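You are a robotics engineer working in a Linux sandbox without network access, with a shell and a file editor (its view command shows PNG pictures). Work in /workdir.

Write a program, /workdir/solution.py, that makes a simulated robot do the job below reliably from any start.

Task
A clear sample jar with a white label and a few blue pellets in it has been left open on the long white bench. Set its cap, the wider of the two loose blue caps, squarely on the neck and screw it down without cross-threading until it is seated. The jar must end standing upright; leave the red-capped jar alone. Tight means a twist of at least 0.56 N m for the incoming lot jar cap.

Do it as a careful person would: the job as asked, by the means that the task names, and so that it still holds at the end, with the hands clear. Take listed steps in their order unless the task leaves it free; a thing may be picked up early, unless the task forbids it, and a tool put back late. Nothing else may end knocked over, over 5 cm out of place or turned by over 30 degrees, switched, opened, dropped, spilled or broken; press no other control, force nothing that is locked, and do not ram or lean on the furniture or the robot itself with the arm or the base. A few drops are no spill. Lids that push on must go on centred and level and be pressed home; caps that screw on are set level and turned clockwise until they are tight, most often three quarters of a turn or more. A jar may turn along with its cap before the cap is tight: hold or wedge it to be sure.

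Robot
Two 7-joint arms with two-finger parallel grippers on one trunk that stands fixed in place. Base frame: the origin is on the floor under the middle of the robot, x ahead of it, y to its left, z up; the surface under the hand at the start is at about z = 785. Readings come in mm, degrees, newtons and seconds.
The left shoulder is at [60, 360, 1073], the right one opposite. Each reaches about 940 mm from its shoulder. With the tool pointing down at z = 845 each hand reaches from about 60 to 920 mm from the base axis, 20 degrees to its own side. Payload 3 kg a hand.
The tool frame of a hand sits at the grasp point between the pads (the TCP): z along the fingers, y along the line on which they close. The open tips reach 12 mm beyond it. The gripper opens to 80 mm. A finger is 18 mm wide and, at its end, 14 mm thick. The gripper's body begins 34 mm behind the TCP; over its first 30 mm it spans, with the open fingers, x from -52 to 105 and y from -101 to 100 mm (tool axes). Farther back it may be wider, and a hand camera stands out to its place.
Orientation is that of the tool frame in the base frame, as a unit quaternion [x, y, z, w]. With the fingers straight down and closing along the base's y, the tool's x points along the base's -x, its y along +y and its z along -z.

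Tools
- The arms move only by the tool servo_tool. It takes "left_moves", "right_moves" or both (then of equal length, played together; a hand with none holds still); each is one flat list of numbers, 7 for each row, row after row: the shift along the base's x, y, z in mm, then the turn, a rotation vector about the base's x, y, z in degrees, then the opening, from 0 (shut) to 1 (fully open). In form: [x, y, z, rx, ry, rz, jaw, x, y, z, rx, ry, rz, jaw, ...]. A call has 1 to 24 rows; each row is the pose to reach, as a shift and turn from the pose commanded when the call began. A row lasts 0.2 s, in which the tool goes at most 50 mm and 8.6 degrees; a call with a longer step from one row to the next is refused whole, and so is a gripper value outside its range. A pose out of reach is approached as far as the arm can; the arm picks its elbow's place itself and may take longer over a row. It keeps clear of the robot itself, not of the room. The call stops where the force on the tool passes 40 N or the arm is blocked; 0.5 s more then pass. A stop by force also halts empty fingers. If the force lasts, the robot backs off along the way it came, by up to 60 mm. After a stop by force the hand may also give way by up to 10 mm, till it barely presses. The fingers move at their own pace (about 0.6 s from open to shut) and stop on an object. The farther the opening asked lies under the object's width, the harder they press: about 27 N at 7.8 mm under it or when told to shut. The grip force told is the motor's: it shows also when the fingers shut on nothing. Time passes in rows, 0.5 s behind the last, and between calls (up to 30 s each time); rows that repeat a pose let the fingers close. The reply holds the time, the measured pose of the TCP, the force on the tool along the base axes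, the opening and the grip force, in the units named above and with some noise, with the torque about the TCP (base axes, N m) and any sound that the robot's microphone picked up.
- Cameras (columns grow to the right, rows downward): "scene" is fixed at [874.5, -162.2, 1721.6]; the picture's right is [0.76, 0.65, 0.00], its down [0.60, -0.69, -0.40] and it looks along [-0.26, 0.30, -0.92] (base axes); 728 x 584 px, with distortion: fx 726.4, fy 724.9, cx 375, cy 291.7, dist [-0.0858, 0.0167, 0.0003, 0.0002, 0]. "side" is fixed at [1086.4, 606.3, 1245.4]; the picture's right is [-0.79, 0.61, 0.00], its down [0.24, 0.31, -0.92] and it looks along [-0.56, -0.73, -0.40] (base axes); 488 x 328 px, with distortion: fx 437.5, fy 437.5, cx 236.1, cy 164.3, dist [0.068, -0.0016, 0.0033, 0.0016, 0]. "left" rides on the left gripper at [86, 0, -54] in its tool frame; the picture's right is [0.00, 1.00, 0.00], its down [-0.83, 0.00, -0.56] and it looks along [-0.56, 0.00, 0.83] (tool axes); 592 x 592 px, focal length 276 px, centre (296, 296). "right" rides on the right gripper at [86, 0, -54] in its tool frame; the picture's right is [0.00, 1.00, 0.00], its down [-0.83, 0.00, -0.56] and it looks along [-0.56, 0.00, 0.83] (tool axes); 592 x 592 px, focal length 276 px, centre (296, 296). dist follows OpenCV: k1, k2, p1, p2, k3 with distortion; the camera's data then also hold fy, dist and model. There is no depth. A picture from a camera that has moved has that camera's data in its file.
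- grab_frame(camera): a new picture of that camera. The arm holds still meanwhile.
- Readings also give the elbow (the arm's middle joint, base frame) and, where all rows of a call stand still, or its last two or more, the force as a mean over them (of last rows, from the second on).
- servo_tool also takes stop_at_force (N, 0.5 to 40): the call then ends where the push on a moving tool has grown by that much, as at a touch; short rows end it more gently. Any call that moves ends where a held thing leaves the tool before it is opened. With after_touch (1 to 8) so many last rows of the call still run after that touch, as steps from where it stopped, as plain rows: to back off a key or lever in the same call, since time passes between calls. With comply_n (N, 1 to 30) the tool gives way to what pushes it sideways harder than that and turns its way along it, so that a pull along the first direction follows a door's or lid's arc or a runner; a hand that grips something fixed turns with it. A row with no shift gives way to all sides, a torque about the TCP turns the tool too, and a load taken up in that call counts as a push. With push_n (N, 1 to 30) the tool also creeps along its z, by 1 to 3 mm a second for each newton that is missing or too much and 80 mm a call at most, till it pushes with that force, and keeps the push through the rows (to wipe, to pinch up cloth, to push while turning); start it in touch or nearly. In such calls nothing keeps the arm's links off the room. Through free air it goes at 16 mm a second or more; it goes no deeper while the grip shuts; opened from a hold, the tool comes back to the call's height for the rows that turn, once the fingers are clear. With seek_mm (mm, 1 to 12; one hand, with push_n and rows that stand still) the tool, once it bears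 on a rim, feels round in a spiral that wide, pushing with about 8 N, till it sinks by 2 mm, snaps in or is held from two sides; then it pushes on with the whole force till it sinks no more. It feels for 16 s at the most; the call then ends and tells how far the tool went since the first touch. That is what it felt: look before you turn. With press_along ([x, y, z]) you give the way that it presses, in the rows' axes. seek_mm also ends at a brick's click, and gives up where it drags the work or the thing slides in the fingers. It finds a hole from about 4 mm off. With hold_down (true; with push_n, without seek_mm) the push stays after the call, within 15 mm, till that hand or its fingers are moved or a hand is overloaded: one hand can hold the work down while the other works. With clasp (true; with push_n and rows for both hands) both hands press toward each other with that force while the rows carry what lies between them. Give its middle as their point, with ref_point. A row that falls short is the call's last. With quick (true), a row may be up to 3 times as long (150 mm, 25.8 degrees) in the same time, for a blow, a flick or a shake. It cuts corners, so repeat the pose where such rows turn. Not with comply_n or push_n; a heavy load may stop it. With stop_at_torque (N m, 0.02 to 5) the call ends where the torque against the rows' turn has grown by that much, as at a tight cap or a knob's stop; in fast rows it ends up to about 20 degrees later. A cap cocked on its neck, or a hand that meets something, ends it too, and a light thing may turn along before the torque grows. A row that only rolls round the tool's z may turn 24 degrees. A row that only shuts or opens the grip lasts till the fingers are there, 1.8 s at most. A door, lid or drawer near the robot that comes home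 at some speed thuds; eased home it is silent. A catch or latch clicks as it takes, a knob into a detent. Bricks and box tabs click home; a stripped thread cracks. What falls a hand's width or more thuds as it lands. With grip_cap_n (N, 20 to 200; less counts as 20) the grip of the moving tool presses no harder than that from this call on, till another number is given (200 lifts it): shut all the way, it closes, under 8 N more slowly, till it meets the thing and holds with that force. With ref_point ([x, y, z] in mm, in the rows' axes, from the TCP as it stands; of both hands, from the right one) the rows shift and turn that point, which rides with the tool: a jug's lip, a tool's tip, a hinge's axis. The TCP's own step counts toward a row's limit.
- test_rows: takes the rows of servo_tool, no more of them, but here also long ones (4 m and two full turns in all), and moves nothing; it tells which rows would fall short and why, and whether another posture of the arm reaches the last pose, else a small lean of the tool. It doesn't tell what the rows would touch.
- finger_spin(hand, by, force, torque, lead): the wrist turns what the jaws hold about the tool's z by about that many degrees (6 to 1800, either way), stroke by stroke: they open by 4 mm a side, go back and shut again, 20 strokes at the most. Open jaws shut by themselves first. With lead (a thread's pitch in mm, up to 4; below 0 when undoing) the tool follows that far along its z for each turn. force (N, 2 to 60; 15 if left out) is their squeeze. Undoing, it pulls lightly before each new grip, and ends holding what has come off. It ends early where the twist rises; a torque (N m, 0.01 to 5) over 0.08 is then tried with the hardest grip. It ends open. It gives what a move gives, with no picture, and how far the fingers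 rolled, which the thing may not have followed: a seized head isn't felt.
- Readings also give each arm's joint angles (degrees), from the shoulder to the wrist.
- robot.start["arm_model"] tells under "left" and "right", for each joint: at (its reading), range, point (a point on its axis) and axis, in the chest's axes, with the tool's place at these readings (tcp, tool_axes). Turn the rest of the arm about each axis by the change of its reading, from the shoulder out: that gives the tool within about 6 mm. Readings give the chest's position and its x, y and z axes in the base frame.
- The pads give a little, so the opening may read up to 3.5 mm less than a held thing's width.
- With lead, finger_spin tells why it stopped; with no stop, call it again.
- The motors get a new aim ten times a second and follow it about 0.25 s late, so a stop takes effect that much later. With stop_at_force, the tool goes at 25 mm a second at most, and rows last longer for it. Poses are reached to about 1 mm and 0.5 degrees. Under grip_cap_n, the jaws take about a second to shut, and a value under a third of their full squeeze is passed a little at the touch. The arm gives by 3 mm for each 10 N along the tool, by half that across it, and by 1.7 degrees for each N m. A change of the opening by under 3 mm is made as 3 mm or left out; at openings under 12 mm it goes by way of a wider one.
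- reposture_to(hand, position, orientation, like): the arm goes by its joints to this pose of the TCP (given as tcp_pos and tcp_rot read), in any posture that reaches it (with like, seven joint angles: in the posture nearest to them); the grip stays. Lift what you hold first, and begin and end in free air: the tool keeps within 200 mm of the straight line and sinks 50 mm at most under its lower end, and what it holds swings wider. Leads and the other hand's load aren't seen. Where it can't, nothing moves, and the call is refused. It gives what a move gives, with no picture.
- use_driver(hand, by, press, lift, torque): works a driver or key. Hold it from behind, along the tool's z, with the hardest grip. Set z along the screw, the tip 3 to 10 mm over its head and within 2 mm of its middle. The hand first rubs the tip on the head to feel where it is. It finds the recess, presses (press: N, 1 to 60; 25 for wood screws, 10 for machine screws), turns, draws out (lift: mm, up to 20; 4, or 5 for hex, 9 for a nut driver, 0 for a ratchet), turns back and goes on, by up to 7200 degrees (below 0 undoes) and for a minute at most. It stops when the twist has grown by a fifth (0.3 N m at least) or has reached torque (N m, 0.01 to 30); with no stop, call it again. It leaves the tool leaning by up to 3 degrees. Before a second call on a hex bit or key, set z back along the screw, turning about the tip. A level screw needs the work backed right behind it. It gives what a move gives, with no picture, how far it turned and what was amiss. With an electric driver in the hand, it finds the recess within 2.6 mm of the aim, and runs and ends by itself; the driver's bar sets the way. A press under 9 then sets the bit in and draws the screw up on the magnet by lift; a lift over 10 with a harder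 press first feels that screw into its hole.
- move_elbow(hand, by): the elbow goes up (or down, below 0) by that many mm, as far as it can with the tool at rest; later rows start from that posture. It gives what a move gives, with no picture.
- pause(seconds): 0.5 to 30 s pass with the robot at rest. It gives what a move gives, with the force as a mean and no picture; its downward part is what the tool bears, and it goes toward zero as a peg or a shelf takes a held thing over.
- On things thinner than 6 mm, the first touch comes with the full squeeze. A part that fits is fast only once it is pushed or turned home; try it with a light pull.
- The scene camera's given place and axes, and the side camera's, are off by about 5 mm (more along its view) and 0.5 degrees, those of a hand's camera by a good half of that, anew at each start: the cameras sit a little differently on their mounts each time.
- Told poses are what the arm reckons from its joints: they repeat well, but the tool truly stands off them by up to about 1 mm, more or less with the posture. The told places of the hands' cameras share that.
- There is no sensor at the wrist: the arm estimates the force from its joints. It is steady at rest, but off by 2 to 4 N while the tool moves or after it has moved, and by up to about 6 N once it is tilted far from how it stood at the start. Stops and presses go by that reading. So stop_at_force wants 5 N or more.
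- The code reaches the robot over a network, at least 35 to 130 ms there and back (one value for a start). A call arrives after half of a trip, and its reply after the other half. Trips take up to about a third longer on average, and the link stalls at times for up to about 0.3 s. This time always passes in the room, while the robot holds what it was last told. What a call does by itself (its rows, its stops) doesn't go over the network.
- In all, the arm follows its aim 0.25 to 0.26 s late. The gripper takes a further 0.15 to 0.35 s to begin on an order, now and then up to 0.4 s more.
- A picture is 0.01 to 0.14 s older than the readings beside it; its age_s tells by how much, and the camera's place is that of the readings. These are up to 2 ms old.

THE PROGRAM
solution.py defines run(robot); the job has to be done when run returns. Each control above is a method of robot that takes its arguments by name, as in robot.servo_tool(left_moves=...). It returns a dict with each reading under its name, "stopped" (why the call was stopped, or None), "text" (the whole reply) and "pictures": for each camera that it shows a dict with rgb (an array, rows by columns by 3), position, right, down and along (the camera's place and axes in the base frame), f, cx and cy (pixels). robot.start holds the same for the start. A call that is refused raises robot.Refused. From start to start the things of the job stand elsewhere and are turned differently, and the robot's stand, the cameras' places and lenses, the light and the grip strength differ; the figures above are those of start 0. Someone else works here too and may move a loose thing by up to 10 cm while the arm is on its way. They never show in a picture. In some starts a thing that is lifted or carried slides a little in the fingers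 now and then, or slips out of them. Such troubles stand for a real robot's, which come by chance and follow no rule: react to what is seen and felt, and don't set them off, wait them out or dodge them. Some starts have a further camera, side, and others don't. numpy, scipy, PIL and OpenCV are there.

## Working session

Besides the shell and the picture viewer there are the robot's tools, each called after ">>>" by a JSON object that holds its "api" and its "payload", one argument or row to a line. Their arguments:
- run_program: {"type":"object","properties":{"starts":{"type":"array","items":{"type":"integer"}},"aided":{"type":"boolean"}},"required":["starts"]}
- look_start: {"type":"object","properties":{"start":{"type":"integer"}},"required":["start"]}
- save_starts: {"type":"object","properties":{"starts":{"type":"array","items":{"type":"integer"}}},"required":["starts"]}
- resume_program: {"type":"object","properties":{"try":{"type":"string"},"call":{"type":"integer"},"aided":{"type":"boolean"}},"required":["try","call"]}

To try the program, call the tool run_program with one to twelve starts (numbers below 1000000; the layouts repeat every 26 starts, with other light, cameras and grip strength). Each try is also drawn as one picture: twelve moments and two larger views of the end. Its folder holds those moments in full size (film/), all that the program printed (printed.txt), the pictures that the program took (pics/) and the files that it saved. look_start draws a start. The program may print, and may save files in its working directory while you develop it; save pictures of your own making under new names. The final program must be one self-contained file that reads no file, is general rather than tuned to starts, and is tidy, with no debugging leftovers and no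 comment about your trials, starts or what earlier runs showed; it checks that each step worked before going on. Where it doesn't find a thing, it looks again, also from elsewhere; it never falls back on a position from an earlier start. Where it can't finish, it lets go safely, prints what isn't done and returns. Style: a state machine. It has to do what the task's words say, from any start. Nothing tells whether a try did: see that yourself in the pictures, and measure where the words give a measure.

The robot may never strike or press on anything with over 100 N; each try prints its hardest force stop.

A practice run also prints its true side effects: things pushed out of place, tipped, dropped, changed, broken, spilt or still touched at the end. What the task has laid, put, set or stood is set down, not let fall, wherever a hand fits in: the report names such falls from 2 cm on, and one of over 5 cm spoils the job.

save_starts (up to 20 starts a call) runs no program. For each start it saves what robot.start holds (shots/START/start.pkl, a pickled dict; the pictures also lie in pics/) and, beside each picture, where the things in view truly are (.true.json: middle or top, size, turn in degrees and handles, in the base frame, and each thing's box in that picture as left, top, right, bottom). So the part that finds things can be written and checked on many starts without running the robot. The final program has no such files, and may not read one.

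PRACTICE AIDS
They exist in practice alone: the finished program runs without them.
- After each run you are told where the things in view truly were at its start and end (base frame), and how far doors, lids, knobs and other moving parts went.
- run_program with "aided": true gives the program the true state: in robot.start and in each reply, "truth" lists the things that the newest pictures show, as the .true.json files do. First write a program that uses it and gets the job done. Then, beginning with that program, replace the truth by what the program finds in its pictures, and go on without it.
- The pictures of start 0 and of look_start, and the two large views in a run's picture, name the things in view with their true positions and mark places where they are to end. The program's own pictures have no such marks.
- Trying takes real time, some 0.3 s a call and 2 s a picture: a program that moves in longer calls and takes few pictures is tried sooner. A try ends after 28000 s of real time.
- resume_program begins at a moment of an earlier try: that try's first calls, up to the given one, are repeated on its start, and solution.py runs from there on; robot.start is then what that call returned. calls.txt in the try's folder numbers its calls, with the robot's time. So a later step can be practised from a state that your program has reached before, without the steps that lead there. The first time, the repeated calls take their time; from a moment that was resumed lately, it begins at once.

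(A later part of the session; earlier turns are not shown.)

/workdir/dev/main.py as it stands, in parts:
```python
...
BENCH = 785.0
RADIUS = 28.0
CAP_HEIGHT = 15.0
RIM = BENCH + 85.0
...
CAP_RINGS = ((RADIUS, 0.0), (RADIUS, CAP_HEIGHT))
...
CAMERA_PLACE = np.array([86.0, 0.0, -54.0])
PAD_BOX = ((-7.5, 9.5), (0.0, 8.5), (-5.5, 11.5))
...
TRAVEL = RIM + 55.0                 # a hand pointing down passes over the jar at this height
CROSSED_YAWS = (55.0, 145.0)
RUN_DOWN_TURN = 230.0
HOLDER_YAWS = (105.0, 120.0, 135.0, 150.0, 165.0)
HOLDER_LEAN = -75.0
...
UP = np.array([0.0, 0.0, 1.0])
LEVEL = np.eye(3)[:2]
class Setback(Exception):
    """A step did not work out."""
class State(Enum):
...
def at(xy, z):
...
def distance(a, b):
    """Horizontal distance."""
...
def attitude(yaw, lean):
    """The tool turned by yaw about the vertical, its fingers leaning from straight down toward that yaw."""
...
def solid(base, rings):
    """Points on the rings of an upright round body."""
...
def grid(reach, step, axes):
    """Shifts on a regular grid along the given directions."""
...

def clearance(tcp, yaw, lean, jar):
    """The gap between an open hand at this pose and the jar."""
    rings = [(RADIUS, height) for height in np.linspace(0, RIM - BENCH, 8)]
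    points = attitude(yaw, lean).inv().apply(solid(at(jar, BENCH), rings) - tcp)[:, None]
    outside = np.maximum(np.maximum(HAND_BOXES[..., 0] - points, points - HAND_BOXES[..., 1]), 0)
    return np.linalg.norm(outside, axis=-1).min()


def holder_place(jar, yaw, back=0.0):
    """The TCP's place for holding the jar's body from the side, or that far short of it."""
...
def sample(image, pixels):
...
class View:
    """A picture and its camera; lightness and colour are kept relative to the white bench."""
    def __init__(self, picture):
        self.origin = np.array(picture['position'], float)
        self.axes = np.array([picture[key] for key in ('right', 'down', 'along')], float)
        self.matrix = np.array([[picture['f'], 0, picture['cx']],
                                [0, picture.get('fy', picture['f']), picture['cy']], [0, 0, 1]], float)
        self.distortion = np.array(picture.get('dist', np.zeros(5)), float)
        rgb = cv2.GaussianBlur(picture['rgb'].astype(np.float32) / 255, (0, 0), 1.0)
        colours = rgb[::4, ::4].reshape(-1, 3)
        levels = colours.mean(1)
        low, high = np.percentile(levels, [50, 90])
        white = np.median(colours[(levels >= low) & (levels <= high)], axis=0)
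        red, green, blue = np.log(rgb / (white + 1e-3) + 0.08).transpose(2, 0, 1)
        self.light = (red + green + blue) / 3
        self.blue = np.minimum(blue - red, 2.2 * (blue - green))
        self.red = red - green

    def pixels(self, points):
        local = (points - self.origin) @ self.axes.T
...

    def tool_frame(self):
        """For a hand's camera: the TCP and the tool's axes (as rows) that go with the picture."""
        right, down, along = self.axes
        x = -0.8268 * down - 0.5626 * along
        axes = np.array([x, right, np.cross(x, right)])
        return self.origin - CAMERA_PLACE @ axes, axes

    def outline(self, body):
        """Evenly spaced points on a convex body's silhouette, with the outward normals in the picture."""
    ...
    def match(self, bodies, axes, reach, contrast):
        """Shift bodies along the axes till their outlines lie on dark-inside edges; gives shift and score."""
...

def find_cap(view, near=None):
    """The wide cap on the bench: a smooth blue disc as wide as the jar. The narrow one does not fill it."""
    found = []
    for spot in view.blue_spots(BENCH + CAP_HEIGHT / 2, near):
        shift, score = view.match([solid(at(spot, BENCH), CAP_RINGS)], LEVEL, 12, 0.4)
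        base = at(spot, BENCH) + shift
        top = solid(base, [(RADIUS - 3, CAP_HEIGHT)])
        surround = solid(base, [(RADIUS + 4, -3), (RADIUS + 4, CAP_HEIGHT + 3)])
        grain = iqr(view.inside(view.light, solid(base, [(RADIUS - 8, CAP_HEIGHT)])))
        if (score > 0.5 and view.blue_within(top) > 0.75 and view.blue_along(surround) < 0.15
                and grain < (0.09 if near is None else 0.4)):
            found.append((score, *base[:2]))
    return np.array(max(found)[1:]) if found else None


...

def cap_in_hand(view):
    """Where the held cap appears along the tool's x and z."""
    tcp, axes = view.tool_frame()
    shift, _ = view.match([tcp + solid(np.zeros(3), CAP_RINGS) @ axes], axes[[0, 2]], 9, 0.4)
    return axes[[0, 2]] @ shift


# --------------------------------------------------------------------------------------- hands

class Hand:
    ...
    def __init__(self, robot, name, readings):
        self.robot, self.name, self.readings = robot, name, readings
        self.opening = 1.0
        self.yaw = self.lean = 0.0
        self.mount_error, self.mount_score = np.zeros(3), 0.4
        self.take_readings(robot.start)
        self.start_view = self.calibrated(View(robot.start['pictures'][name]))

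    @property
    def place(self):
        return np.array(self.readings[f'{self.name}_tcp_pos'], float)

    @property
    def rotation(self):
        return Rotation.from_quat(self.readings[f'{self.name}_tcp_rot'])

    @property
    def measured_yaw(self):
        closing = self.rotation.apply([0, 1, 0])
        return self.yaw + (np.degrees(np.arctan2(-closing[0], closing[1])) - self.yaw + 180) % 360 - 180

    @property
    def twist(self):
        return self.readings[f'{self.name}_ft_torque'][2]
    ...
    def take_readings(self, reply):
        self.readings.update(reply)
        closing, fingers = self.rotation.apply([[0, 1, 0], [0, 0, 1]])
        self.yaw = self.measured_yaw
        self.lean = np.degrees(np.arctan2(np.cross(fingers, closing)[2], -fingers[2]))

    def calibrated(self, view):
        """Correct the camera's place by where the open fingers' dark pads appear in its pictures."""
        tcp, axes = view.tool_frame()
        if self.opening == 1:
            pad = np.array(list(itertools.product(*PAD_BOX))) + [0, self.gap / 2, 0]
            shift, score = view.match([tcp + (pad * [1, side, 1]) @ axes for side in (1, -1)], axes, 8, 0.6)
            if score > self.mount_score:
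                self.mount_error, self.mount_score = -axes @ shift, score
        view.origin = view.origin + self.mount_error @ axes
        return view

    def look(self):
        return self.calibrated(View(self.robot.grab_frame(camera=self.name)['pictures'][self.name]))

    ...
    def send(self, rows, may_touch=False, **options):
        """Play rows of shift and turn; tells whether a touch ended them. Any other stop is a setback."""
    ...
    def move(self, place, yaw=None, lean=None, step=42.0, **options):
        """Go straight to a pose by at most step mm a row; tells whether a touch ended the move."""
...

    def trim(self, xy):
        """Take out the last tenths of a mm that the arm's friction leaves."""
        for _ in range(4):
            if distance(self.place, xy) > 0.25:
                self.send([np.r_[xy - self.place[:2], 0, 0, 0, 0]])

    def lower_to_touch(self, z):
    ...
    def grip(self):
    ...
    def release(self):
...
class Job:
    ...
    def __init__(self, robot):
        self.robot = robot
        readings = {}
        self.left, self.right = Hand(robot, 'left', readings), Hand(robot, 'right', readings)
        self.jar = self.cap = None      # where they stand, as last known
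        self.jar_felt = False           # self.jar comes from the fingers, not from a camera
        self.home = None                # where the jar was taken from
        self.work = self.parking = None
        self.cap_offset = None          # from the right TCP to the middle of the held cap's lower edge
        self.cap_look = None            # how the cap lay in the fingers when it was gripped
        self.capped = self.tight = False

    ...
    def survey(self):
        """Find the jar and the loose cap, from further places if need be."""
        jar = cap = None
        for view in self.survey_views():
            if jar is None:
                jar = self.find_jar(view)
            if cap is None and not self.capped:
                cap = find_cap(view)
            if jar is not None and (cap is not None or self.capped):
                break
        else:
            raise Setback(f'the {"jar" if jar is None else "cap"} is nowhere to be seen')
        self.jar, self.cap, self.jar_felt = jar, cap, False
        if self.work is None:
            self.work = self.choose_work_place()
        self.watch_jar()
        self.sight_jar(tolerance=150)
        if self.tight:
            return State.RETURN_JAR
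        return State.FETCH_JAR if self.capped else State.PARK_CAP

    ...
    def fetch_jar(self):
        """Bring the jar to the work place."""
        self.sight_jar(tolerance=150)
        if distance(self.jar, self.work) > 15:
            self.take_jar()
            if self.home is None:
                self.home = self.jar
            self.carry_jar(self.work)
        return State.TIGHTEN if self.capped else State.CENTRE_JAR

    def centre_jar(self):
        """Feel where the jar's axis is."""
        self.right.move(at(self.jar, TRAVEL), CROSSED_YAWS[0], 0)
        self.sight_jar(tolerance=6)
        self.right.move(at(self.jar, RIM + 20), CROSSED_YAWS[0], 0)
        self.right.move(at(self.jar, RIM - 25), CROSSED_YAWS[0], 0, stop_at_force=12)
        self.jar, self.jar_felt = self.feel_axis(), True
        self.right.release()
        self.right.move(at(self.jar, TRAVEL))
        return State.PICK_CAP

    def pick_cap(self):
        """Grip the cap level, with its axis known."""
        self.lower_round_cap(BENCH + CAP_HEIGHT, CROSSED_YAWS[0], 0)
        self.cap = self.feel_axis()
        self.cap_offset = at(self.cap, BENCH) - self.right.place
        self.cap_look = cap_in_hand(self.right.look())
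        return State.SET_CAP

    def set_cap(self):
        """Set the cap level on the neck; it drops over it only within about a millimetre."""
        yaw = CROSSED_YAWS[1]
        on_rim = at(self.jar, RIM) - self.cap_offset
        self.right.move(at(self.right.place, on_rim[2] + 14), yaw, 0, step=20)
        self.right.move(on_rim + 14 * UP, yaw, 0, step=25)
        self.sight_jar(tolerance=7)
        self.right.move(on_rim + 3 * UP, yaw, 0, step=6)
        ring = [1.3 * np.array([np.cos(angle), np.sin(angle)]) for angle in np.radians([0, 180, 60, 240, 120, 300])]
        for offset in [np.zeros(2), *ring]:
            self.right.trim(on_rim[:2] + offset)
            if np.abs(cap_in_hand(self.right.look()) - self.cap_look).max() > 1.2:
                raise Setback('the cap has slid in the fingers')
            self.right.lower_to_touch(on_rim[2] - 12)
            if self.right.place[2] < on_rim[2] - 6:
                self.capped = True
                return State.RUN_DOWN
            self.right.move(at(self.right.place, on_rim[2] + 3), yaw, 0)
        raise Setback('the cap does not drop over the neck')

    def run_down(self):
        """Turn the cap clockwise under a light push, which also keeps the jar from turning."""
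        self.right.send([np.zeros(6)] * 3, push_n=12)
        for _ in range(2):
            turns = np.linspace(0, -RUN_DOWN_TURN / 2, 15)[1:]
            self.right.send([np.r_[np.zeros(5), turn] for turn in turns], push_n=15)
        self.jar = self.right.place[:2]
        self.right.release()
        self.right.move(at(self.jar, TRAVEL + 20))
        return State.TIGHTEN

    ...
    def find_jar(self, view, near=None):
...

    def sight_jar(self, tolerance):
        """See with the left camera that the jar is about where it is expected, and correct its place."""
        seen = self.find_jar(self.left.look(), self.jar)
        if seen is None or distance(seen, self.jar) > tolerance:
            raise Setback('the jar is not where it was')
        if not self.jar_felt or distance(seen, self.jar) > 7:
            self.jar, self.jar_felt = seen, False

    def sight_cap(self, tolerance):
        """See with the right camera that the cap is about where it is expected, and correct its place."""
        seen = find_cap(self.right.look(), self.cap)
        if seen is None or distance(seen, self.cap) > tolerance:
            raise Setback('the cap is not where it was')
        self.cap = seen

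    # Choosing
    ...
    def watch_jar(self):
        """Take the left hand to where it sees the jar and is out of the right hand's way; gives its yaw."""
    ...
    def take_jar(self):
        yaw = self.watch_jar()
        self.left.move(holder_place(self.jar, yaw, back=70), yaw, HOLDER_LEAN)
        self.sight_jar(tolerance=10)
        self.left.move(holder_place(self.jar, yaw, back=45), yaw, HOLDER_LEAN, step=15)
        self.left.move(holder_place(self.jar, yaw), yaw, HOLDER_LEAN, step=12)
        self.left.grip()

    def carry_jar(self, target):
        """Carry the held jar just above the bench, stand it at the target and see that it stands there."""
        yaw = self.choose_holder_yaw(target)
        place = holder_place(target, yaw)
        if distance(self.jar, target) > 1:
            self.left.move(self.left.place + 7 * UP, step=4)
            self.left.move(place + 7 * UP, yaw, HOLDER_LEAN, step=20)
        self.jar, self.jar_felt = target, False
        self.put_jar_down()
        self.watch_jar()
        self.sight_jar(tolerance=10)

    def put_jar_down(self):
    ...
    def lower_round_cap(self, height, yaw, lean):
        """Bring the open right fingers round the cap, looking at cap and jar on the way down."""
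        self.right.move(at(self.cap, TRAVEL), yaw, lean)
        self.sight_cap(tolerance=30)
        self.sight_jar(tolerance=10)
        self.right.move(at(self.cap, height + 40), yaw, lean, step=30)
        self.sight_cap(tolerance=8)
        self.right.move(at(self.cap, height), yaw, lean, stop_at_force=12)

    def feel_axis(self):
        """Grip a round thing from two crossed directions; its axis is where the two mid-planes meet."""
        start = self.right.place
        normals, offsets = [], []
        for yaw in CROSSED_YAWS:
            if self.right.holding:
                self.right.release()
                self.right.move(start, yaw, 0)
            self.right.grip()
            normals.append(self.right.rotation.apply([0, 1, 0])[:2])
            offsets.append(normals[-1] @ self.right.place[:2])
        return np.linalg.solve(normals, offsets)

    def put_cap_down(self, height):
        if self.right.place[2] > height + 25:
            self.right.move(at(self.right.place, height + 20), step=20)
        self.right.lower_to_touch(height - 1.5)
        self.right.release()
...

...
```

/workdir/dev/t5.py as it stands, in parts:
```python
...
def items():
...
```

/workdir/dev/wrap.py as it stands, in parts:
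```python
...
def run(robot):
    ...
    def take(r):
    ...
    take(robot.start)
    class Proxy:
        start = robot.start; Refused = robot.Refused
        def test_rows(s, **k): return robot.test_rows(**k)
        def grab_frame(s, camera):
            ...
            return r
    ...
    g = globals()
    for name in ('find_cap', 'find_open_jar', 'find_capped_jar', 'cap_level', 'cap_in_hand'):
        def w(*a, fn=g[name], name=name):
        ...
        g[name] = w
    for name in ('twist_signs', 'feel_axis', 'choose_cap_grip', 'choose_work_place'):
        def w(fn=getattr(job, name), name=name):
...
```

```bash
cd /workdir && cat > dev/exp1.py <<'E'

def HOOK(job, log):
    def go():
        h = job.right
        start = h.place
        rng = np.random.default_rng(1)
        for k in range(10):
            yaw = CROSSED_YAWS[k % 2]
            if k:
                h.move(start + (at(rng.normal(0, 1.0, 2), 0) if k > 1 else 0), yaw, 0)
            h.look(); h.grip(); h.look(); h.release(); h.look()
        h.move(at(start, TRAVEL))
    job.run = go
E
cat dev/main.py dev/wrap.py dev/exp1.py > solution.py
```

```text
(no output)
```

>>> {"api": "resume_program", "payload": {
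  "try": "014_start0",
  "call": 48,
  "aided": true
}}

```text
start 0: the program crashed; ended at 57 s after 0 calls; force stops 0; side effects: lot jar was pushed out of place; picture: runs/015_start0/film.png
truly, at the start (base frame, mm): incoming lot jar middle [877.0, 130.0, 827.0], turned -132.0 degrees; incoming lot jar cap middle [780.0, -100.0, 792.0], turned -90.0 degrees; retain jar cap middle [895.0, -435.0, 856.0], turned -90.0 degrees; gloss meter button middle [980.0, -120.0, 859.0], slid to -0.0 (shut 0.0, open 4.0); retain jar middle [895.0, -435.0, 822.0], turned -90.0 degrees; gloss meter middle [980.0, -120.0, 820.0], turned -90.0 degrees
truly, at the end (base frame, mm): incoming lot jar middle [722.0, 3.0, 827.0], turned -132.0 degrees; incoming lot jar cap middle [721.0, -201.0, 792.0], turned -90.0 degrees; gauge top drawer middle [807.0, -30.0, 666.0], slid to 0.0 (shut 0.0, open 410.0); gloss meter button middle [980.0, -120.0, 859.0], slid to -0.0 (shut 0.0, open 4.0); gloss meter middle [980.0, -120.0, 820.0], turned -90.0 degrees; colour meter power switch middle [1005.0, -233.0, 829.0], turned to -0.0 degrees (shut 0.0, open 24.0); retain jar cap middle [895.0, -435.0, 856.0], turned -90.0 degrees; retain jar middle [895.0, -435.0, 822.0], turned -90.0 degrees; colour meter start button middle [1006.0, -376.0, 830.0], slid to -0.0 (shut 0.0, open 4.0); moulded cap middle [930.0, -500.0, 794.0], turned -90.0 degrees; gauge third drawer middle [805.0, -30.0, 522.0], slid to 0.0 (shut 0.0, open 410.0); test block middle [1025.0, 140.0, 791.0], turned 78.0 degrees; test block middle [1025.0, 200.0, 791.0], turned 60.0 degrees; test block middle [1025.0, 80.0, 791.0], turned 96.0 degrees; colour meter calibrate button middle [1050.0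, -405.0, 899.0], slid to -0.0 (shut 0.0, open 4.0); colour meter middle [1110.0, -320.0, 843.0], turned -90.0 degrees
truly, parts that move: gloss meter button slides from 0 (shut) to 4 (open) mm: -0 at the start, -0 to -0 on the way, -0 at the end; hardness tester power switch turns from 0 (shut) to 24 (open) degrees: -0 at the start, -0 to -0 on the way, -0 at the end; hardness tester knob slides from 0 (shut) to 28 (open) mm: -0 at the start, -0 to -0 on the way, -0 at the end; gauge top drawer slides from 0 (shut) to 410 (open) mm: 0 at the start, 0 to 0 on the way, 0 at the end; colour meter power switch turns from 0 (shut) to 24 (open) degrees: -0 at the start, -0 to -0 on the way, -0 at the end; gauge third drawer slides from 0 (shut) to 410 (open) mm: 0 at the start, 0 to 0 on the way, 0 at the end; colour meter start button slides from 0 (shut) to 4 (open) mm: -0 at the start, -0 to -0 on the way, -0 at the end; colour meter calibrate button slides from 0 (shut) to 4 (open) mm: -0 at the start, -0 to -0 on the way, -0 at the end
Traceback (most recent call last):
  File "solution.py", line 795, in run
    job = Job(Proxy())
  File "solution.py", line 419, in __init__
    self.left, self.right = Hand(robot, 'left', readings), Hand(robot, 'right', readings)
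                            ~~~~^^^^^^^^^^^^^^^^^^^^^^^^^
  File "solution.py", line 306, in __init__
    self.start_view = self.calibrated(View(robot.start['pictures'][name]))
                                           ~~~~~~~~~~~~~~~~~~~~~~~^^^^^^
KeyError: 'left'
```

```bash
cd /workdir && python - <<'E'
s=open('dev/wrap.py').read()
s=s.replace("""    class Proxy:
        start = robot.start; Refused""","""    first = robot.start
    if len(first.get('pictures') or {}) < 3:
        first = dict(robot.pause(seconds=0.5)); first['pictures'] = {}
        for c in ('scene', 'left', 'right'):
            r = robot.grab_frame(camera=c); take(r); first['pictures'].update(r['pictures'])
    class Proxy:
        start = first; Refused""")
open('dev/wrap.py','w').write(s)
E
cat dev/main.py dev/wrap.py dev/exp1.py > solution.py
```

```text
(no output)
```

>>> {"api": "resume_program", "payload": {
  "try": "014_start0",
  "call": 49,
  "aided": true
}}

```text
start 0: the program ran to its end; ended at 127 s after 64 calls; force stops 0; side effects: lot jar was pushed out of place; picture: runs/016_start0/film.png
truly, at the start (base frame, mm): incoming lot jar middle [877.0, 130.0, 827.0], turned -132.0 degrees; incoming lot jar cap middle [780.0, -100.0, 792.0], turned -90.0 degrees; retain jar cap middle [895.0, -435.0, 856.0], turned -90.0 degrees; gloss meter button middle [980.0, -120.0, 859.0], slid to -0.0 (shut 0.0, open 4.0); retain jar middle [895.0, -435.0, 822.0], turned -90.0 degrees; gloss meter middle [980.0, -120.0, 820.0], turned -90.0 degrees
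truly, at the end (base frame, mm): incoming lot jar middle [722.0, 3.0, 827.0], turned -132.0 degrees; incoming lot jar cap middle [720.0, -201.0, 792.0], turned -91.0 degrees; gloss meter button middle [980.0, -120.0, 859.0], slid to -0.0 (shut 0.0, open 4.0); gloss meter middle [980.0, -120.0, 820.0], turned -90.0 degrees; retain jar cap middle [895.0, -435.0, 856.0], turned -90.0 degrees; colour meter power switch middle [1005.0, -233.0, 829.0], turned to -0.0 degrees (shut 0.0, open 24.0); retain jar middle [895.0, -435.0, 822.0], turned -90.0 degrees; colour meter start button middle [1006.0, -376.0, 830.0], slid to -0.0 (shut 0.0, open 4.0); test block middle [1025.0, 140.0, 791.0], turned 78.0 degrees; test block middle [1025.0, 200.0, 791.0], turned 60.0 degrees; test block middle [1025.0, 80.0, 791.0], turned 96.0 degrees; moulded cap middle [930.0, -500.0, 794.0], turned -90.0 degrees; colour meter calibrate button middle [1050.0, -405.0, 899.0], slid to -0.0 (shut 0.0, open 4.0); white reference tile middle [1080.0, -120.0, 789.0], turned -90.0 degrees; colour meter middle [1110.0, -320.0, 843.0], turned -90.0 degrees; sample cup middle [1070.0, -10.0, 821.0], turned -90.0 degrees
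truly, parts that move: gloss meter button slides from 0 (shut) to 4 (open) mm: -0 at the start, -0 to -0 on the way, -0 at the end; colour meter power switch turns from 0 (shut) to 24 (open) degrees: -0 at the start, -0 to -0 on the way, -0 at the end; colour meter start button slides from 0 (shut) to 4 (open) mm: -0 at the start, -0 to -0 on the way, -0 at the end; colour meter calibrate button slides from 0 (shut) to 4 (open) mm: -0 at the start, -0 to -0 on the way, -0 at the end
```

```bash
cd /workdir && cat > dev/t9.py <<'E'
import sys,glob,pickle,numpy as np,cv2
sys.path.insert(0,'/workdir/dev')
from main import *
def rim(view):
    """near lower rim of the cap in tool x,y by the blue step"""
    tcp, axes = view.tool_frame()
    turn = np.radians(np.linspace(-55,55,45))
    arc = np.c_[np.cos(turn), np.sin(turn), 0*turn]
    depth = tcp[2]-BENCH
    shifts = grid(7,0.1,LEVEL)
    def s(r): return sample(view.blue, view.pixels(tcp+(r*arc+[0,0,depth]+shifts[:,None])@axes))
    sc=np.nan_to_num(s(RADIUS-.6)-s(RADIUS+.6)).mean(1)
    return shifts[sc.argmax()][:2], sc.max(), tcp+shifts[sc.argmax()]@axes
for f in sorted(glob.glob(sys.argv[1]+'/v*_right.pkl'),key=lambda f:int(f.split('/v')[-1].split('_')[0])):
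    d=pickle.load(open(f,'rb')); v=View(d['pic'])
    c=d['truth']['incoming lot jar cap']
    o,sc,w=rim(v); tcp,axes=v.tool_frame()
    print(f[5:],np.round(o,1),round(sc,2),'world',np.round(w[:2],1),'tcp',np.round(tcp,1),c['centre'],c['yaw'],d['now']['right_finger_gap'],np.round(d['mount'],1))
E
python dev/t9.py runs/016_start0
```

```text
016_start0/v01__right.pkl [-2.5  0.3] 0.34 world [ 721.8 -198.2] tcp [ 720.6 -200.4  800.2] [721.0, -201.0, 792.0] -90.0 80.0 [-0.4 -0.8  2.8]
016_start0/v02__right.pkl [-2.8  0.5] 0.33 world [ 721.8 -197.8] tcp [ 720.6 -200.4  800.2] [721.0, -201.0, 793.0] -90.0 55.0 [-0.4 -0.8  2.8]
016_start0/v03__right.pkl [-0.3  7. ] 0.31 world [ 715.  -196.2] tcp [ 720.6 -200.4  800.2] [714.0, -199.0, 792.0] -90.0 80.0 [-0.4 -0.8  2.8]
016_start0/v04__right.pkl [-7.  -1.7] 0.05 world [ 716.3 -194.6] tcp [ 721.1 -199.9  800.7] [714.0, -199.0, 792.0] -90.0 80.0 [-0.4 -0.8  2.8]
016_start0/v05__right.pkl [-7.  -2.7] 0.06 world [ 717.3 -193.7] tcp [ 721.5 -199.9  801. ] [716.0, -197.0, 793.0] -90.0 54.7 [-0.4 -0.8  2.8]
016_start0/v06__right.pkl [-7. -4.] 0.05 world [ 717.6 -192.5] tcp [ 721.  -199.7  800.5] [716.0, -197.0, 792.0] -90.0 79.7 [-0.4 -0.8  2.8]
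016_start0/v07__right.pkl [-2.4  7. ] 0.28 world [ 716.7 -193.7] tcp [ 721.1 -199.7  799.7] [716.0, -197.0, 792.0] -90.0 79.7 [-0.4 -0.8  2.8]
016_start0/v08__right.pkl [-2.6  0.5] 0.32 world [ 722.  -197.2] tcp [ 720.9 -199.7  799.6] [721.0, -201.0, 793.0] -90.0 55.4 [-0.4 -0.8  2.8]
016_start0/v09__right.pkl [-2.3  0.8] 0.32 world [ 721.5 -197.3] tcp [ 720.8 -199.7  799.9] [721.0, -200.0, 792.0] -90.0 80.0 [-0.4 -0.8  2.8]
016_start0/v10__right.pkl [-4.  -1.9] 0.23 world [ 718.3 -198.2] tcp [ 720.5 -202.   800.7] [721.0, -200.0, 792.0] -90.0 80.0 [-0.4 -0.8  2.8]
016_start0/v11__right.pkl [-4.4  0.5] 0.23 world [ 716.9 -200. ] tcp [ 720.8 -202.1  800.8] [720.0, -202.0, 793.0] -90.0 54.7 [-0.4 -0.8  2.8]
016_start0/v12__right.pkl [-4.3  0.5] 0.21 world [ 717. -200.] tcp [ 720.8 -202.1  800.8] [720.0, -202.0, 792.0] -90.0 79.7 [-0.4 -0.8  2.8]
016_start0/v13__right.pkl [-0.3  1.4] 0.33 world [ 720.4 -198.9] tcp [ 721.4 -200.   800.1] [720.0, -202.0, 792.0] -90.0 79.7 [-0.4 -0.8  2.8]
016_start0/v14__right.pkl [-0.6  0.5] 0.34 world [ 721.2 -199.2] tcp [ 721.3 -200.   799.8] [720.0, -203.0, 793.0] -90.0 55.4 [-0.4 -0.8  2.8]
016_start0/v15__right.pkl [-0.4  0.6] 0.33 world [ 721.1 -199.3] tcp [ 721.3 -200.   799.9] [720.0, -203.0, 792.0] -90.0 80.0 [-0.4 -0.8  2.8]
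016_start0/v16__right.pkl [-2.4  2. ] 0.22 world [ 717.3 -200.8] tcp [ 720.5 -200.5  800.2] [720.0, -203.0, 792.0] -90.0 80.0 [-0.4 -0.8  2.8]
016_start0/v17__right.pkl [-2.4  0.2] 0.21 world [ 718.4 -198.9] tcp [ 720.5 -200.1  800.4] [721.0, -201.0, 793.0] -90.0 55.0 [-0.4 -0.6  2.8]
016_start0/v18__right.pkl [-2.   0.6] 0.24 world [ 718.5 -199.5] tcp [ 720.5 -200.1  800.4] [721.0, -202.0, 792.0] -90.0 80.0 [-0.4 -0.6  2.8]
016_start0/v19__right.pkl [-2.8  0.3] 0.33 world [ 722.1 -198.2] tcp [ 720.8 -200.7  800.8] [721.0, -202.0, 792.0] -90.0 80.0 [-0.4 -0.6  2.8]
016_start0/v20__right.pkl [-3.1  0.4] 0.32 world [ 722.1 -197.9] tcp [ 720.7 -200.7  800.7] [721.0, -201.0, 793.0] -90.0 55.0 [-0.4 -0.6  2.8]
016_start0/v21__right.pkl [-2.9  0.4] 0.33 world [ 722.  -198.1] tcp [ 720.7 -200.7  800.7] [721.0, -201.0, 792.0] -90.0 80.0 [-0.4 -0.6  2.8]
016_start0/v22__right.pkl [-1.7  0.2] 0.23 world [ 718.1 -199.3] tcp [ 719.6 -200.1  800.5] [721.0, -201.0, 792.0] -90.0 80.0 [-0.4 -0.6  2.8]
016_start0/v23__right.pkl [-2.4  0.6] 0.22 world [ 718.2 -198.8] tcp [ 720.5 -199.7  800.4] [721.0, -201.0, 793.0] -90.0 55.0 [-0.4 -0.6  2.8]
016_start0/v24__right.pkl [-1.7 -5.5] 0.23 world [ 722.3 -194.2] tcp [ 720.5 -199.7  800.3] [725.0, -197.0, 792.0] -90.0 80.0 [-0.4 -0.6  2.8]
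016_start0/v25__right.pkl [-7.   2.1] 0.07 world [ 722.1 -193.4] tcp [ 719.8 -200.3  800.9] [725.0, -197.0, 792.0] -90.0 80.0 [-0.4 -0.6  2.8]
016_start0/v26__right.pkl [-7.   3.9] 0.06 world [ 720.6 -192.8] tcp [ 719.8 -200.8  800.7] [724.0, -196.0, 793.0] -91.0 55.0 [-0.4 -0.6  2.8]
016_start0/v27__right.pkl [-7.  -2.3] 0.07 world [ 725.7 -196.4] tcp [ 719.8 -200.7  800.7] [724.0, -196.0, 792.0] -91.0 80.0 [-0.4 -0.6  2.8]
016_start0/v28__right.pkl [-2.2 -6.5] 0.21 world [ 721.5 -193.5] tcp [ 719.6 -200.1  799.9] [724.0, -196.0, 792.0] -91.0 80.0 [-0.4 -0.6  2.8]
016_start0/v29__right.pkl [-2.5  0.4] 0.24 world [ 717.3 -198.9] tcp [ 719.6 -200.   799.8] [720.0, -201.0, 793.0] -91.0 55.0 [-0.4 -0.6  2.8]
016_start0/v30__right.pkl [-2.5  0.4] 0.26 world [ 717.3 -199. ] tcp [ 719.6 -200.1  799.8] [720.0, -201.0, 792.0] -91.0 80.0 [-0.4 -0.6  2.8]
```

```bash
cd /workdir && cp dev/main.py dev/main_v1.py && python - <<'E'
s=open('dev/main.py').read()
def rep(a,b,n=1):
    global s
    assert s.count(a)==n,(s.count(a),a)
    s=s.replace(a,b)

rep('''        self.red = red - green

''','''        self.red = red - green

''')
rep('''    def tool_frame(self):
        """For a hand's camera: the TCP and the tool's axes (as rows) that go with the picture."""
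        right, down, along = self.axes
        x = -0.8268 * down - 0.5626 * along
        axes = np.array([x, right, np.cross(x, right)])
        return self.origin - CAMERA_PLACE @ axes, axes

''','')
rep('''def find_cap(view, near=None):''','''class HandView(View):
    """A picture from a hand's camera, with the TCP and the tool's axes (as rows) that go with it."""

    def __init__(self, picture):
        super().__init__(picture)
        right, down, along = self.axes
        x = -0.8268 * down - 0.5626 * along
        self.tool = np.array([x, right, np.cross(x, right)])
        self.tcp = self.origin - CAMERA_PLACE @ self.tool

    def step_across(self, image, depth, side, shifts):
        """For each shift, the image's step across an arc of the cap's rim at this depth behind the TCP."""
        turn = np.radians(np.linspace(-45, 45, 31))
        arc = side * np.c_[np.cos(turn), np.sin(turn), np.zeros(len(turn))]
        inner, outer = (sample(image, self.pixels(self.tcp + (radius * arc + depth * UP + shifts[:, None]) @ self.tool))
                        for radius in (RADIUS - 0.6, RADIUS + 0.6))
        return np.nan_to_num(inner - outer)

    def cap_between_fingers(self):
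        """Where the cap's middle appears in the tool frame, judged by its near lower and far upper edges."""
        shifts = grid(10, 0.125, LEVEL)
        near = shifts[self.step_across(self.blue, CAP_HEIGHT, 1, shifts).mean(1).argmax()]
        shifts = near + grid(10, 0.125, LEVEL[:1])
        far = shifts[np.abs(self.step_across(np.exp(self.light), 0, -1, shifts)).mean(1).argmax()]
        slants = (CAMERA_PLACE[0] - [RADIUS, -RADIUS]) / ([CAP_HEIGHT, 0] - CAMERA_PLACE[2])
        x, z = np.linalg.solve(np.c_[np.ones(2), slants], [near[0], far[0]])
        return np.array([x, near[1], z])


def find_cap(view, near=None):''')
rep('''def cap_in_hand(view):
    """Where the held cap appears along the tool's x and z."""
    tcp, axes = view.tool_frame()
    shift, _ = view.match([tcp + solid(np.zeros(3), CAP_RINGS) @ axes], axes[[0, 2]], 9, 0.4)
    return axes[[0, 2]] @ shift


''','')
rep('''self.calibrated(View(robot.start['pictures'][name]))''','''self.calibrated(HandView(robot.start['pictures'][name]))''')
rep('''        tcp, axes = view.tool_frame()
        if self.opening == 1:
            pad = np.array(list(itertools.product(*PAD_BOX))) + [0, self.gap / 2, 0]
            shift, score = view.match([tcp + (pad * [1, side, 1]) @ axes for side in (1, -1)], axes, 8, 0.6)
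            if score > self.mount_score:
                self.mount_error, self.mount_score = -axes @ shift, score
        view.origin = view.origin + self.mount_error @ axes
''','''        if self.opening == 1:
            pad = np.array(list(itertools.product(*PAD_BOX))) + [0, self.gap / 2, 0]
            pads = [view.tcp + (pad * [1, side, 1]) @ view.tool for side in (1, -1)]
            shift, score = view.match(pads, view.tool, 8, 0.6)
            if score > self.mount_score:
                self.mount_error, self.mount_score = -view.tool @ shift, score
        view.origin = view.origin + self.mount_error @ view.tool
''')
rep('''self.calibrated(View(self.robot.grab''','''self.calibrated(HandView(self.robot.grab''')
rep('''    def trim(self, xy):
        """Take out the last tenths of a mm that the arm's friction leaves."""
        for _ in range(4):
            if distance(self.place, xy) > 0.25:
                self.send([np.r_[xy - self.place[:2], 0, 0, 0, 0]])
''','''    def ease_down(self, place):
        """Come down to a place in stages, each taking out half of what the arm's friction has left."""
        for stages in (3, 2, 1):
            way = (place - self.place) / [2, 2, stages]
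            self.send([np.r_[way, 0, 0, 0]])
''')
rep('''        self.jar_felt = False           # self.jar comes from the fingers, not from a camera
''','')
rep('''        self.jar, self.cap, self.jar_felt = jar, cap, False
''','''        self.jar, self.cap = jar, cap
''')
rep('''        self.watch_jar()
        self.sight_jar(tolerance=150)
''','''        self.watch_jar()
        self.jar = self.sight_jar(tolerance=150)
''')
rep('''        """Bring the jar to the work place."""
        self.sight_jar(tolerance=150)
''','''        """Bring the jar to the work place."""
        self.jar = self.sight_jar(tolerance=150)
''')
a=s.index('    def centre_jar(self):'); b=s.index('    def run_down(self):')
s=s[:a]+'''    def centre_jar(self):
        """Grip the jar from two crossed directions; its axis is where the two mid-planes meet."""
        self.right.move(at(self.jar, TRAVEL), CROSSED_YAWS[0], 0)
        self.sight_jar()
        self.right.move(at(self.jar, RIM + 20), CROSSED_YAWS[0], 0)
        planes = []
        for yaw in CROSSED_YAWS:
            self.right.move(at(self.jar, RIM - 25), yaw, 0, stop_at_force=12)
            self.right.grip()
            planes.append((self.right.place, self.right.closing))
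            self.right.release()
        self.jar = crossing(planes)
        self.right.move(at(self.jar, TRAVEL))
        return State.PICK_CAP

    def pick_cap(self):
        """Sight the cap between the open fingers, then grip it level at right angles to that sighting."""
        self.lower_round_cap(BENCH + CAP_HEIGHT, CROSSED_YAWS[0], 0)
        sighting = self.right.look()
        self.right.move(at(self.cap, BENCH + CAP_HEIGHT), CROSSED_YAWS[1], 0)
        self.right.grip()
        self.cap_look = self.right.look().cap_between_fingers()
        aside = sighting.cap_between_fingers()[1] - self.cap_look[1]
        self.cap = crossing([(sighting.tcp + aside * sighting.tool[1], sighting.tool[1]),
                             (self.right.place, self.right.closing)])
        self.cap_offset = at(self.cap, BENCH) - self.right.place
        if distance(self.cap, self.right.place) > 4:
            raise Setback('the cap is gripped off its middle')
        return State.SET_CAP

    def set_cap(self):
        """Set the cap level on the neck; it drops over it only within about a millimetre."""
        yaw = CROSSED_YAWS[1]
        on_rim = at(self.jar, RIM) - self.cap_offset
        self.right.move(at(self.right.place, on_rim[2] + 14), yaw, 0, step=20)
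        for nudge in NUDGES:
            aim = on_rim + attitude(yaw, 0).apply([*nudge, 0])
            self.right.move(aim + 14 * UP, yaw, 0, step=25)
            self.sight_jar()
            sideways, _, down = self.cap_slide()
            if abs(sideways) > 1.5 or abs(down) > 5:
                raise Setback('the cap has slid in the fingers')
            self.right.ease_down(aim + (3 + down) * UP)
            self.right.lower_to_touch(aim[2] + down - 12)
            if self.right.place[2] - self.cap_slide()[2] < aim[2] - 4.5:
                self.capped = True
                return State.RUN_DOWN
            self.right.move(at(self.right.place, aim[2] + 8), yaw, 0)
        raise Setback('the cap does not drop over the neck')

'''+s[b:]
rep('''    def sight_jar(self, tolerance):
        """See with the left camera that the jar is about where it is expected, and correct its place."""
        seen = self.find_jar(self.left.look(), self.jar)
        if seen is None or distance(seen, self.jar) > tolerance:
            raise Setback('the jar is not where it was')
        if not self.jar_felt or distance(seen, self.jar) > 7:
            self.jar, self.jar_felt = seen, False

    def sight_cap(self, tolerance):
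        """See with the right camera that the cap is about where it is expected, and correct its place."""
        seen = find_cap(self.right.look(), self.cap)
        if seen is None or distance(seen, self.cap) > tolerance:
            raise Setback('the cap is not where it was')
        self.cap = seen
''','''    def sight_jar(self, tolerance=10):
        """Where the left camera sees the jar, which has to be about where it is expected."""
        seen = self.find_jar(self.left.look(), self.jar)
        if seen is None or distance(seen, self.jar) > tolerance:
            raise Setback('the jar is not where it was')
        return seen

    def sight_cap(self, tolerance=10):
        """Where the right camera sees the cap, which has to be about where it is expected."""
        seen = find_cap(self.right.look(), self.cap)
        if seen is None or distance(seen, self.cap) > tolerance:
            raise Setback('the cap is not where it was')
        return seen

    def cap_slide(self):
        """How far the held cap has moved in the tool frame; a tilt shows as a move along x."""
        return self.right.look().cap_between_fingers() - self.cap_look
''')
rep('''        self.sight_jar(tolerance=10)
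        self.left.move(holder_place(self.jar, yaw, back=45)''','''        self.jar = self.sight_jar()
        self.left.move(holder_place(self.jar, yaw, back=45)''')
rep('''        self.jar, self.jar_felt = target, False
        self.put_jar_down()
        self.watch_jar()
        self.sight_jar(tolerance=10)
''','''        self.jar = target
        self.put_jar_down()
        self.watch_jar()
        self.sight_jar()
''')
rep('''        self.sight_cap(tolerance=30)
        self.sight_jar(tolerance=10)
''','''        self.cap = self.sight_cap(tolerance=30)
        self.sight_jar()
''')
rep('''        self.sight_cap(tolerance=8)
''','''        self.cap = self.sight_cap()
''')
a=s.index('    def feel_axis(self):'); b=s.index('    def put_cap_down(self')
s=s[:a]+s[b:]
rep('''def clearance(tcp,''','''def crossing(planes):
    """Where two upright planes meet, each given by a point and its normal."""
    return np.linalg.solve([normal[:2] for _, normal in planes], [normal[:2] @ point[:2] for point, normal in planes])


def clearance(tcp,''')
rep('''    @property
    def measured_yaw(self):
        closing = self.rotation.apply([0, 1, 0])
        return self.yaw + (np.degrees(np.arctan2(-closing[0], closing[1])) - self.yaw + 180) % 360 - 180
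''','''    @property
    def closing(self):
        return self.rotation.apply([0, 1, 0])

    @property
    def measured_yaw(self):
        return self.yaw + (np.degrees(np.arctan2(-self.closing[0], self.closing[1])) - self.yaw + 180) % 360 - 180
''')
rep('''        closing, fingers = self.rotation.apply([[0, 1, 0], [0, 0, 1]])
        self.yaw = self.measured_yaw
        self.lean = np.degrees(np.arctan2(np.cross(fingers, closing)[2], -fingers[2]))
''','''        fingers = self.rotation.apply(UP)
        self.yaw = self.measured_yaw
        self.lean = np.degrees(np.arctan2(np.cross(fingers, self.closing)[2], -fingers[2]))
''')
rep('''RUN_DOWN_TURN = 230.0
''','''NUDGES = ((0, 0), (0, 0), (1, 0), (-1, 0), (0, 1), (0, -1), (2, 0), (-2, 0))   # along the tool's x and y
RUN_DOWN_TURN = 230.0
''')
open('dev/main.py','w').write(s)

s=open('dev/wrap.py').read()
rep("'cap_level', 'cap_in_hand')","'cap_level', 'crossing')")
rep("'twist_signs', 'feel_axis',","'twist_signs', 'cap_slide',")
open('dev/wrap.py','w').write(s)
E
cat > dev/t8.py <<'E'
import sys,glob,pickle,numpy as np,cv2,time
sys.path.insert(0,'/workdir/dev')
from main import *
for run in sys.argv[1:]:
    for f in sorted(glob.glob(f'runs/{run}/v*_right.pkl'),key=lambda f:int(f.split('/v')[-1].split('_')[0])):
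        d=pickle.load(open(f,'rb'))
        if d['now']['right_finger_gap']>60: continue
        v=HandView(d['pic']); v.origin=v.origin+d['mount']@v.tool
        c=d['truth']['incoming lot jar cap']
        t=time.time(); m=v.cap_between_fingers(); t=time.time()-t
        if 'pick' in f: ref=m
        print(f[5:].ljust(36),np.round(m,1),'slide',np.round(m-ref,1) if 'set' in f else '',np.round(v.tool@(np.array(c['centre'])-v.tcp)-[0,0,7.5],1),'dtcp',np.round(v.tool@(v.tcp-d['now']['right_tcp_pos']),1),round(t,2))
E
python dev/t8.py 014_start4 014_start0
```

```text
014_start4/v13_pick_cap_right.pkl    [-1.8  0.   0.5] slide  [ 0.3  0.8 -0.4] dtcp [-0.2 -0.8 -0.7] 0.22
014_start4/v15_set_cap_right.pkl     [-1.6  0.2  0.3] slide [ 0.2  0.2 -0.2] [ 0.4  0.4 -0.1] dtcp [-0.4 -1.  -0.6] 0.15
014_start4/v23_pick_cap_right.pkl    [-2.  -0.2  1.7] slide  [0.4 0.8 0.1] dtcp [-0.5 -0.7 -0.5] 0.14
014_start4/v25_set_cap_right.pkl     [-1.9  0.1  1.4] slide [ 0.1  0.4 -0.3] [0.3 0.9 0.7] dtcp [-0.2 -0.9 -0.9] 0.15
014_start4/v33_pick_cap_right.pkl    [-1.2 -0.2  1.4] slide  [1.1 0.3 0.8] dtcp [-0.5 -0.8 -0.8] 0.15
014_start4/v35_set_cap_right.pkl     [-1.1  0.1  1.2] slide [ 0.   0.4 -0.2] [0.4 0.7 0.9] dtcp [-0.3 -0.6 -0.6] 0.15
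014_start4/v43_pick_cap_right.pkl    [-2.  -0.2  2.4] slide  [0.4 0.  1.1] dtcp [-0.3 -0.3 -0.5] 0.14
014_start4/v45_set_cap_right.pkl     [-1.9  0.1  2.2] slide [ 0.   0.4 -0.2] [0.3 0.5 0.9] dtcp [-0.1 -0.9 -0.8] 0.15
014_start4/v53_pick_cap_right.pkl    [-1.7 -0.2  0.2] slide  [-0.2  0.7  0. ] dtcp [-0.2 -0.7 -0.5] 0.15
014_start4/v55_set_cap_right.pkl     [-1.7  0.1  0.1] slide [-0.   0.4 -0.1] [ 0.   0.4 -0.4] dtcp [-0.1 -0.8 -0.7] 0.15
014_start4/v63_pick_cap_right.pkl    [-1.4 -0.2  1.5] slide  [1.3 0.8 0.6] dtcp [-0.1 -0.7 -1.1] 0.15
014_start4/v65_set_cap_right.pkl     [-1.4  0.1  1.4] slide [-0.   0.4 -0.1] [0.4 0.4 1. ] dtcp [-0.5 -1.  -0.6] 0.15
014_start4/v75_pick_cap_right.pkl    [-1.8 -0.2  1.6] slide  [0.4 1.2 0.4] dtcp [-0.4 -1.  -0.8] 0.15
014_start4/v77_set_cap_right.pkl     [-1.9  0.   1.5] slide [-0.   0.2 -0.1] [0.4 0.5 0.6] dtcp [-0.1 -0.7 -0.9] 0.15
014_start4/v85_pick_cap_right.pkl    [-1.7 -0.2  0.6] slide  [ 1.1  0.7 -0.7] dtcp [-0.1 -0.9 -0.8] 0.15
014_start4/v87_set_cap_right.pkl     [-1.7  0.   0.4] slide [ 0.   0.2 -0.2] [ 0.5  0.5 -1. ] dtcp [-0.4 -1.  -0.6] 0.15
014_start4/v95_pick_cap_right.pkl    [-1.8 -0.2  0.8] slide  [ 0.5  0.7 -0.2] dtcp [-0.3 -0.7 -1. ] 0.15
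014_start4/v97_set_cap_right.pkl     [-1.7  0.   0.6] slide [ 0.   0.2 -0.2] [ 0.3  0.2 -0.8] dtcp [-0.4 -0.9 -0.5] 0.14
014_start4/v105_pick_cap_right.pkl   [-0.9 -0.1  0.9] slide  [1.4 0.6 0.3] dtcp [-0.1 -0.9 -0.9] 0.14
014_start4/v107_set_cap_right.pkl    [-0.9  0.1  0.8] slide [-0.   0.2 -0.1] [1.2 0.9 0.7] dtcp [-0.2 -0.8 -0.8] 0.15
014_start4/v115_pick_cap_right.pkl   [-1.9 -0.2  2. ] slide  [0.5 0.9 0.6] dtcp [-0.3 -0.8 -0.5] 0.16
014_start4/v117_set_cap_right.pkl    [-1.6  0.   1.6] slide [ 0.3  0.2 -0.4] [0.4 0.2 1.4] dtcp [-0.4 -0.8 -0.2] 0.15
014_start0/v13_pick_cap_right.pkl    [-5.2 -0.5  1.3] slide  [-3.2  1.  -0.1] dtcp [-0.2 -0.6 -0.5] 0.15
014_start0/v15_set_cap_right.pkl     [-4.7 -0.2  0.7] slide [ 0.5  0.2 -0.6] [-3.9  0.9 -0.2] dtcp [ 0.5 -0.9 -0.7] 0.15
014_start0/v23_pick_cap_right.pkl    [-2.4 -0.5  2.2] slide  [0.  1.3 0.4] dtcp [ 0.2 -0.9 -0.5] 0.15
014_start0/v25_set_cap_right.pkl     [-2.  -0.2  4.3] slide [0.4 0.2 2.2] [0.5 0.6 3.6] dtcp [ 0.1 -0.4 -0.4] 0.15
014_start0/v33_pick_cap_right.pkl    [-2.4 -0.4  1.5] slide  [-0.1  1.   0.1] dtcp [ 0.3 -0.6 -0.6] 0.16
014_start0/v35_set_cap_right.pkl     [-2.  -0.2  1.2] slide [ 0.4  0.1 -0.3] [-0.1  1.3  0.8] dtcp [ 0.2 -0.8 -1. ] 0.15
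014_start0/v43_pick_cap_right.pkl    [-2.  -0.5  1.7] slide  [0.5 0.3 0.6] dtcp [ 0.  -0.4 -0.7] 0.15
014_start0/v45_set_cap_right.pkl     [-1.9 -0.2  1.4] slide [ 0.1  0.2 -0.3] [0.4 0.6 1. ] dtcp [-0.  -0.8 -0.7] 0.15
014_start0/v55_pick_cap_right.pkl    [-1.3 -0.5  1.3] slide  [0.7 1.  0.2] dtcp [ 0.3 -0.6 -0.6] 0.15
014_start0/v57_set_cap_right.pkl     [-1.1 -0.2  1.2] slide [ 0.2  0.2 -0.1] [0.5 0.8 0.2] dtcp [ 0.4 -0.9 -0.6] 0.15
014_start0/v65_pick_cap_right.pkl    [-1.6 -0.5  1.9] slide  [1.1 0.9 0.6] dtcp [ 0.2 -0.9 -0.6] 0.16
014_start0/v67_set_cap_right.pkl     [-1.2 -0.2  1.4] slide [ 0.4  0.2 -0.5] [0.8 1.2 0.6] dtcp [ 0.2 -0.6 -0.4] 0.15
014_start0/v75_pick_cap_right.pkl    [-0.9 -0.5  2.4] slide  [2.2 1.1 0.9] dtcp [ 0.3 -0.6 -0.6] 0.14
014_start0/v77_set_cap_right.pkl     [-1.8 -0.2  4.3] slide [-0.9  0.2  2. ] [0.5 1.4 3.5] dtcp [ 0.4 -0.7 -1. ] 0.15
014_start0/v85_pick_cap_right.pkl    [-2.6 -0.5  2.2] slide  [0.  1.4 0.8] dtcp [ 0.1 -1.  -0.7] 0.16
014_start0/v87_set_cap_right.pkl     [-2.4 -0.2  1.8] slide [ 0.2  0.2 -0.4] [0.8 1.1 1.1] dtcp [ 0.3 -0.7 -0.5] 0.16
014_start0/v97_pick_cap_right.pkl    [-2.  -0.6  1. ] slide  [ 0.7  1.3 -0.5] dtcp [ 0.1 -0.7 -0.6] 0.16
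014_start0/v110_pick_cap_right.pkl   [-1.2 -0.6  2. ] slide  [1.2 0.5 0.9] dtcp [ 0.2 -0.7 -0.8] 0.2
014_start0/v112_set_cap_right.pkl    [-1.  -0.4  1.7] slide [ 0.1  0.2 -0.3] [1.1 1.1 1.6] dtcp [ 0.2 -0.7 -0.6] 0.16
```

```bash
cd /workdir && cat > dev/t9.py <<'E'
import sys,glob,pickle,numpy as np,cv2
sys.path.insert(0,'/workdir/dev')
from main import *
import collections
for run in sys.argv[1:]:
  G=collections.defaultdict(list)
  for f in sorted(glob.glob(f'runs/{run}/v*_*t.pkl'),key=lambda f:int(f.split('/v')[-1].split('_')[0])):
    d=pickle.load(open(f,'rb')); v=HandView(d['pic']); h='left' if 'left' in f else 'right'
    p=np.array(d['now'][h+'_tcp_pos']); R=Rotation.from_quat(d['now'][h+'_tcp_rot'])
    yaw=round(np.degrees(np.arctan2(-v.tool[1,0],v.tool[1,1]))/5)*5
    rot=(Rotation.from_matrix(v.tool.T).inv()*R).as_rotvec(degrees=True)
    G[(h,yaw)].append(np.r_[v.tool@(v.tcp-p),v.tcp-p,rot])
  for k,a in G.items(): a=np.array(a); print(run,k,len(a),np.round(a.mean(0),2),np.round(a.std(0),2)[:3])
E
python dev/t9.py 016_start0 014_start4 014_start0; cat start0/pics/000_right.json
```

```text
016_start0 ('right', 55) 15 [-0.46 -0.02 -0.65  0.28  0.37  0.65  0.02 -0.06  0.03] [0.16 0.09 0.23]
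016_start0 ('right', 145) 15 [ 0.11 -0.59 -0.87  0.42  0.43  0.87  0.04  0.01 -0.02] [0.23 0.19 0.1 ]
014_start4 ('left', 105) 60 [-0.58  0.67 -1.1  -0.96  1.   -0.28  0.04 -0.   -0.05] [0.22 0.19 0.22]
014_start4 ('right', 40) 2 [ 0.18  0.44  0.03 -0.42  0.23 -0.06 -0.12  0.01  0.02] [0.84 0.15 0.47]
014_start4 ('right', 55) 22 [-0.4   0.43 -0.75 -0.12  0.58  0.75 -0.04  0.04 -0.01] [0.24 0.36 0.29]
014_start4 ('right', 145) 22 [-0.28 -0.8  -0.7   0.23  0.82  0.7  -0.05 -0.04 -0.01] [0.13 0.15 0.21]
014_start0 ('left', 105) 58 [-0.43 -0.1  -1.14 -0.22  1.2  -0.12  0.01 -0.02  0.05] [0.24 0.22 0.29]
014_start0 ('right', 40) 4 [-0.49  0.06 -0.63  0.34  0.36  0.63 -0.01  0.   -0.02] [0.15 0.13 0.45]
014_start0 ('right', 55) 20 [-0.41 -0.12 -0.58  0.33  0.26  0.58  0.03 -0.08  0.03] [0.18 0.15 0.16]
014_start0 ('right', 145) 19 [ 0.2  -0.71 -0.63  0.57  0.47  0.63  0.05  0.01  0.  ] [0.15 0.15 0.16]
{"position": [541.6, -220.4, 1130.0], "right": [0.0003, 1.0, -0.0012], "down": [0.8277, 0.0004, 0.5612], "along": [0.5612, -0.0011, -0.8277], "f": 276.1, "cx": 296.0, "cy": 296.0, "age_s": 0.043}
```

```bash
cd /workdir && python - <<'E'
s=open('dev/main.py').read()
def rep(a,b,n=1):
    global s
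    assert s.count(a)==n,(s.count(a),a)
    s=s.replace(a,b)
a=s.index("        sighting = self.right.look()"); b=s.index("        return State.SET_CAP")
s=s[:a]+'''        loose = self.right.look()
        self.right.move(at(self.cap, BENCH + CAP_HEIGHT), CROSSED_YAWS[1], 0)
        self.right.grip()
        held = self.right.look()
        self.cap_look = held.cap_between_fingers()
        aside = loose.cap_between_fingers()[1] - self.cap_look[1]
        middle = crossing([(loose.tcp + aside * loose.tool[1], loose.tool[1]), (held.tcp, held.tool[1])])
        if distance(middle, held.tcp) > 4:
            raise Setback('the cap is gripped off its middle')
        self.cap_offset = at(middle - held.tcp[:2], BENCH - self.right.place[2])
'''+s[b:]
open('dev/main.py','w').write(s)
E
cat dev/main.py dev/wrap.py > solution.py; python -c "import solution"
```

```text
(no output)
```

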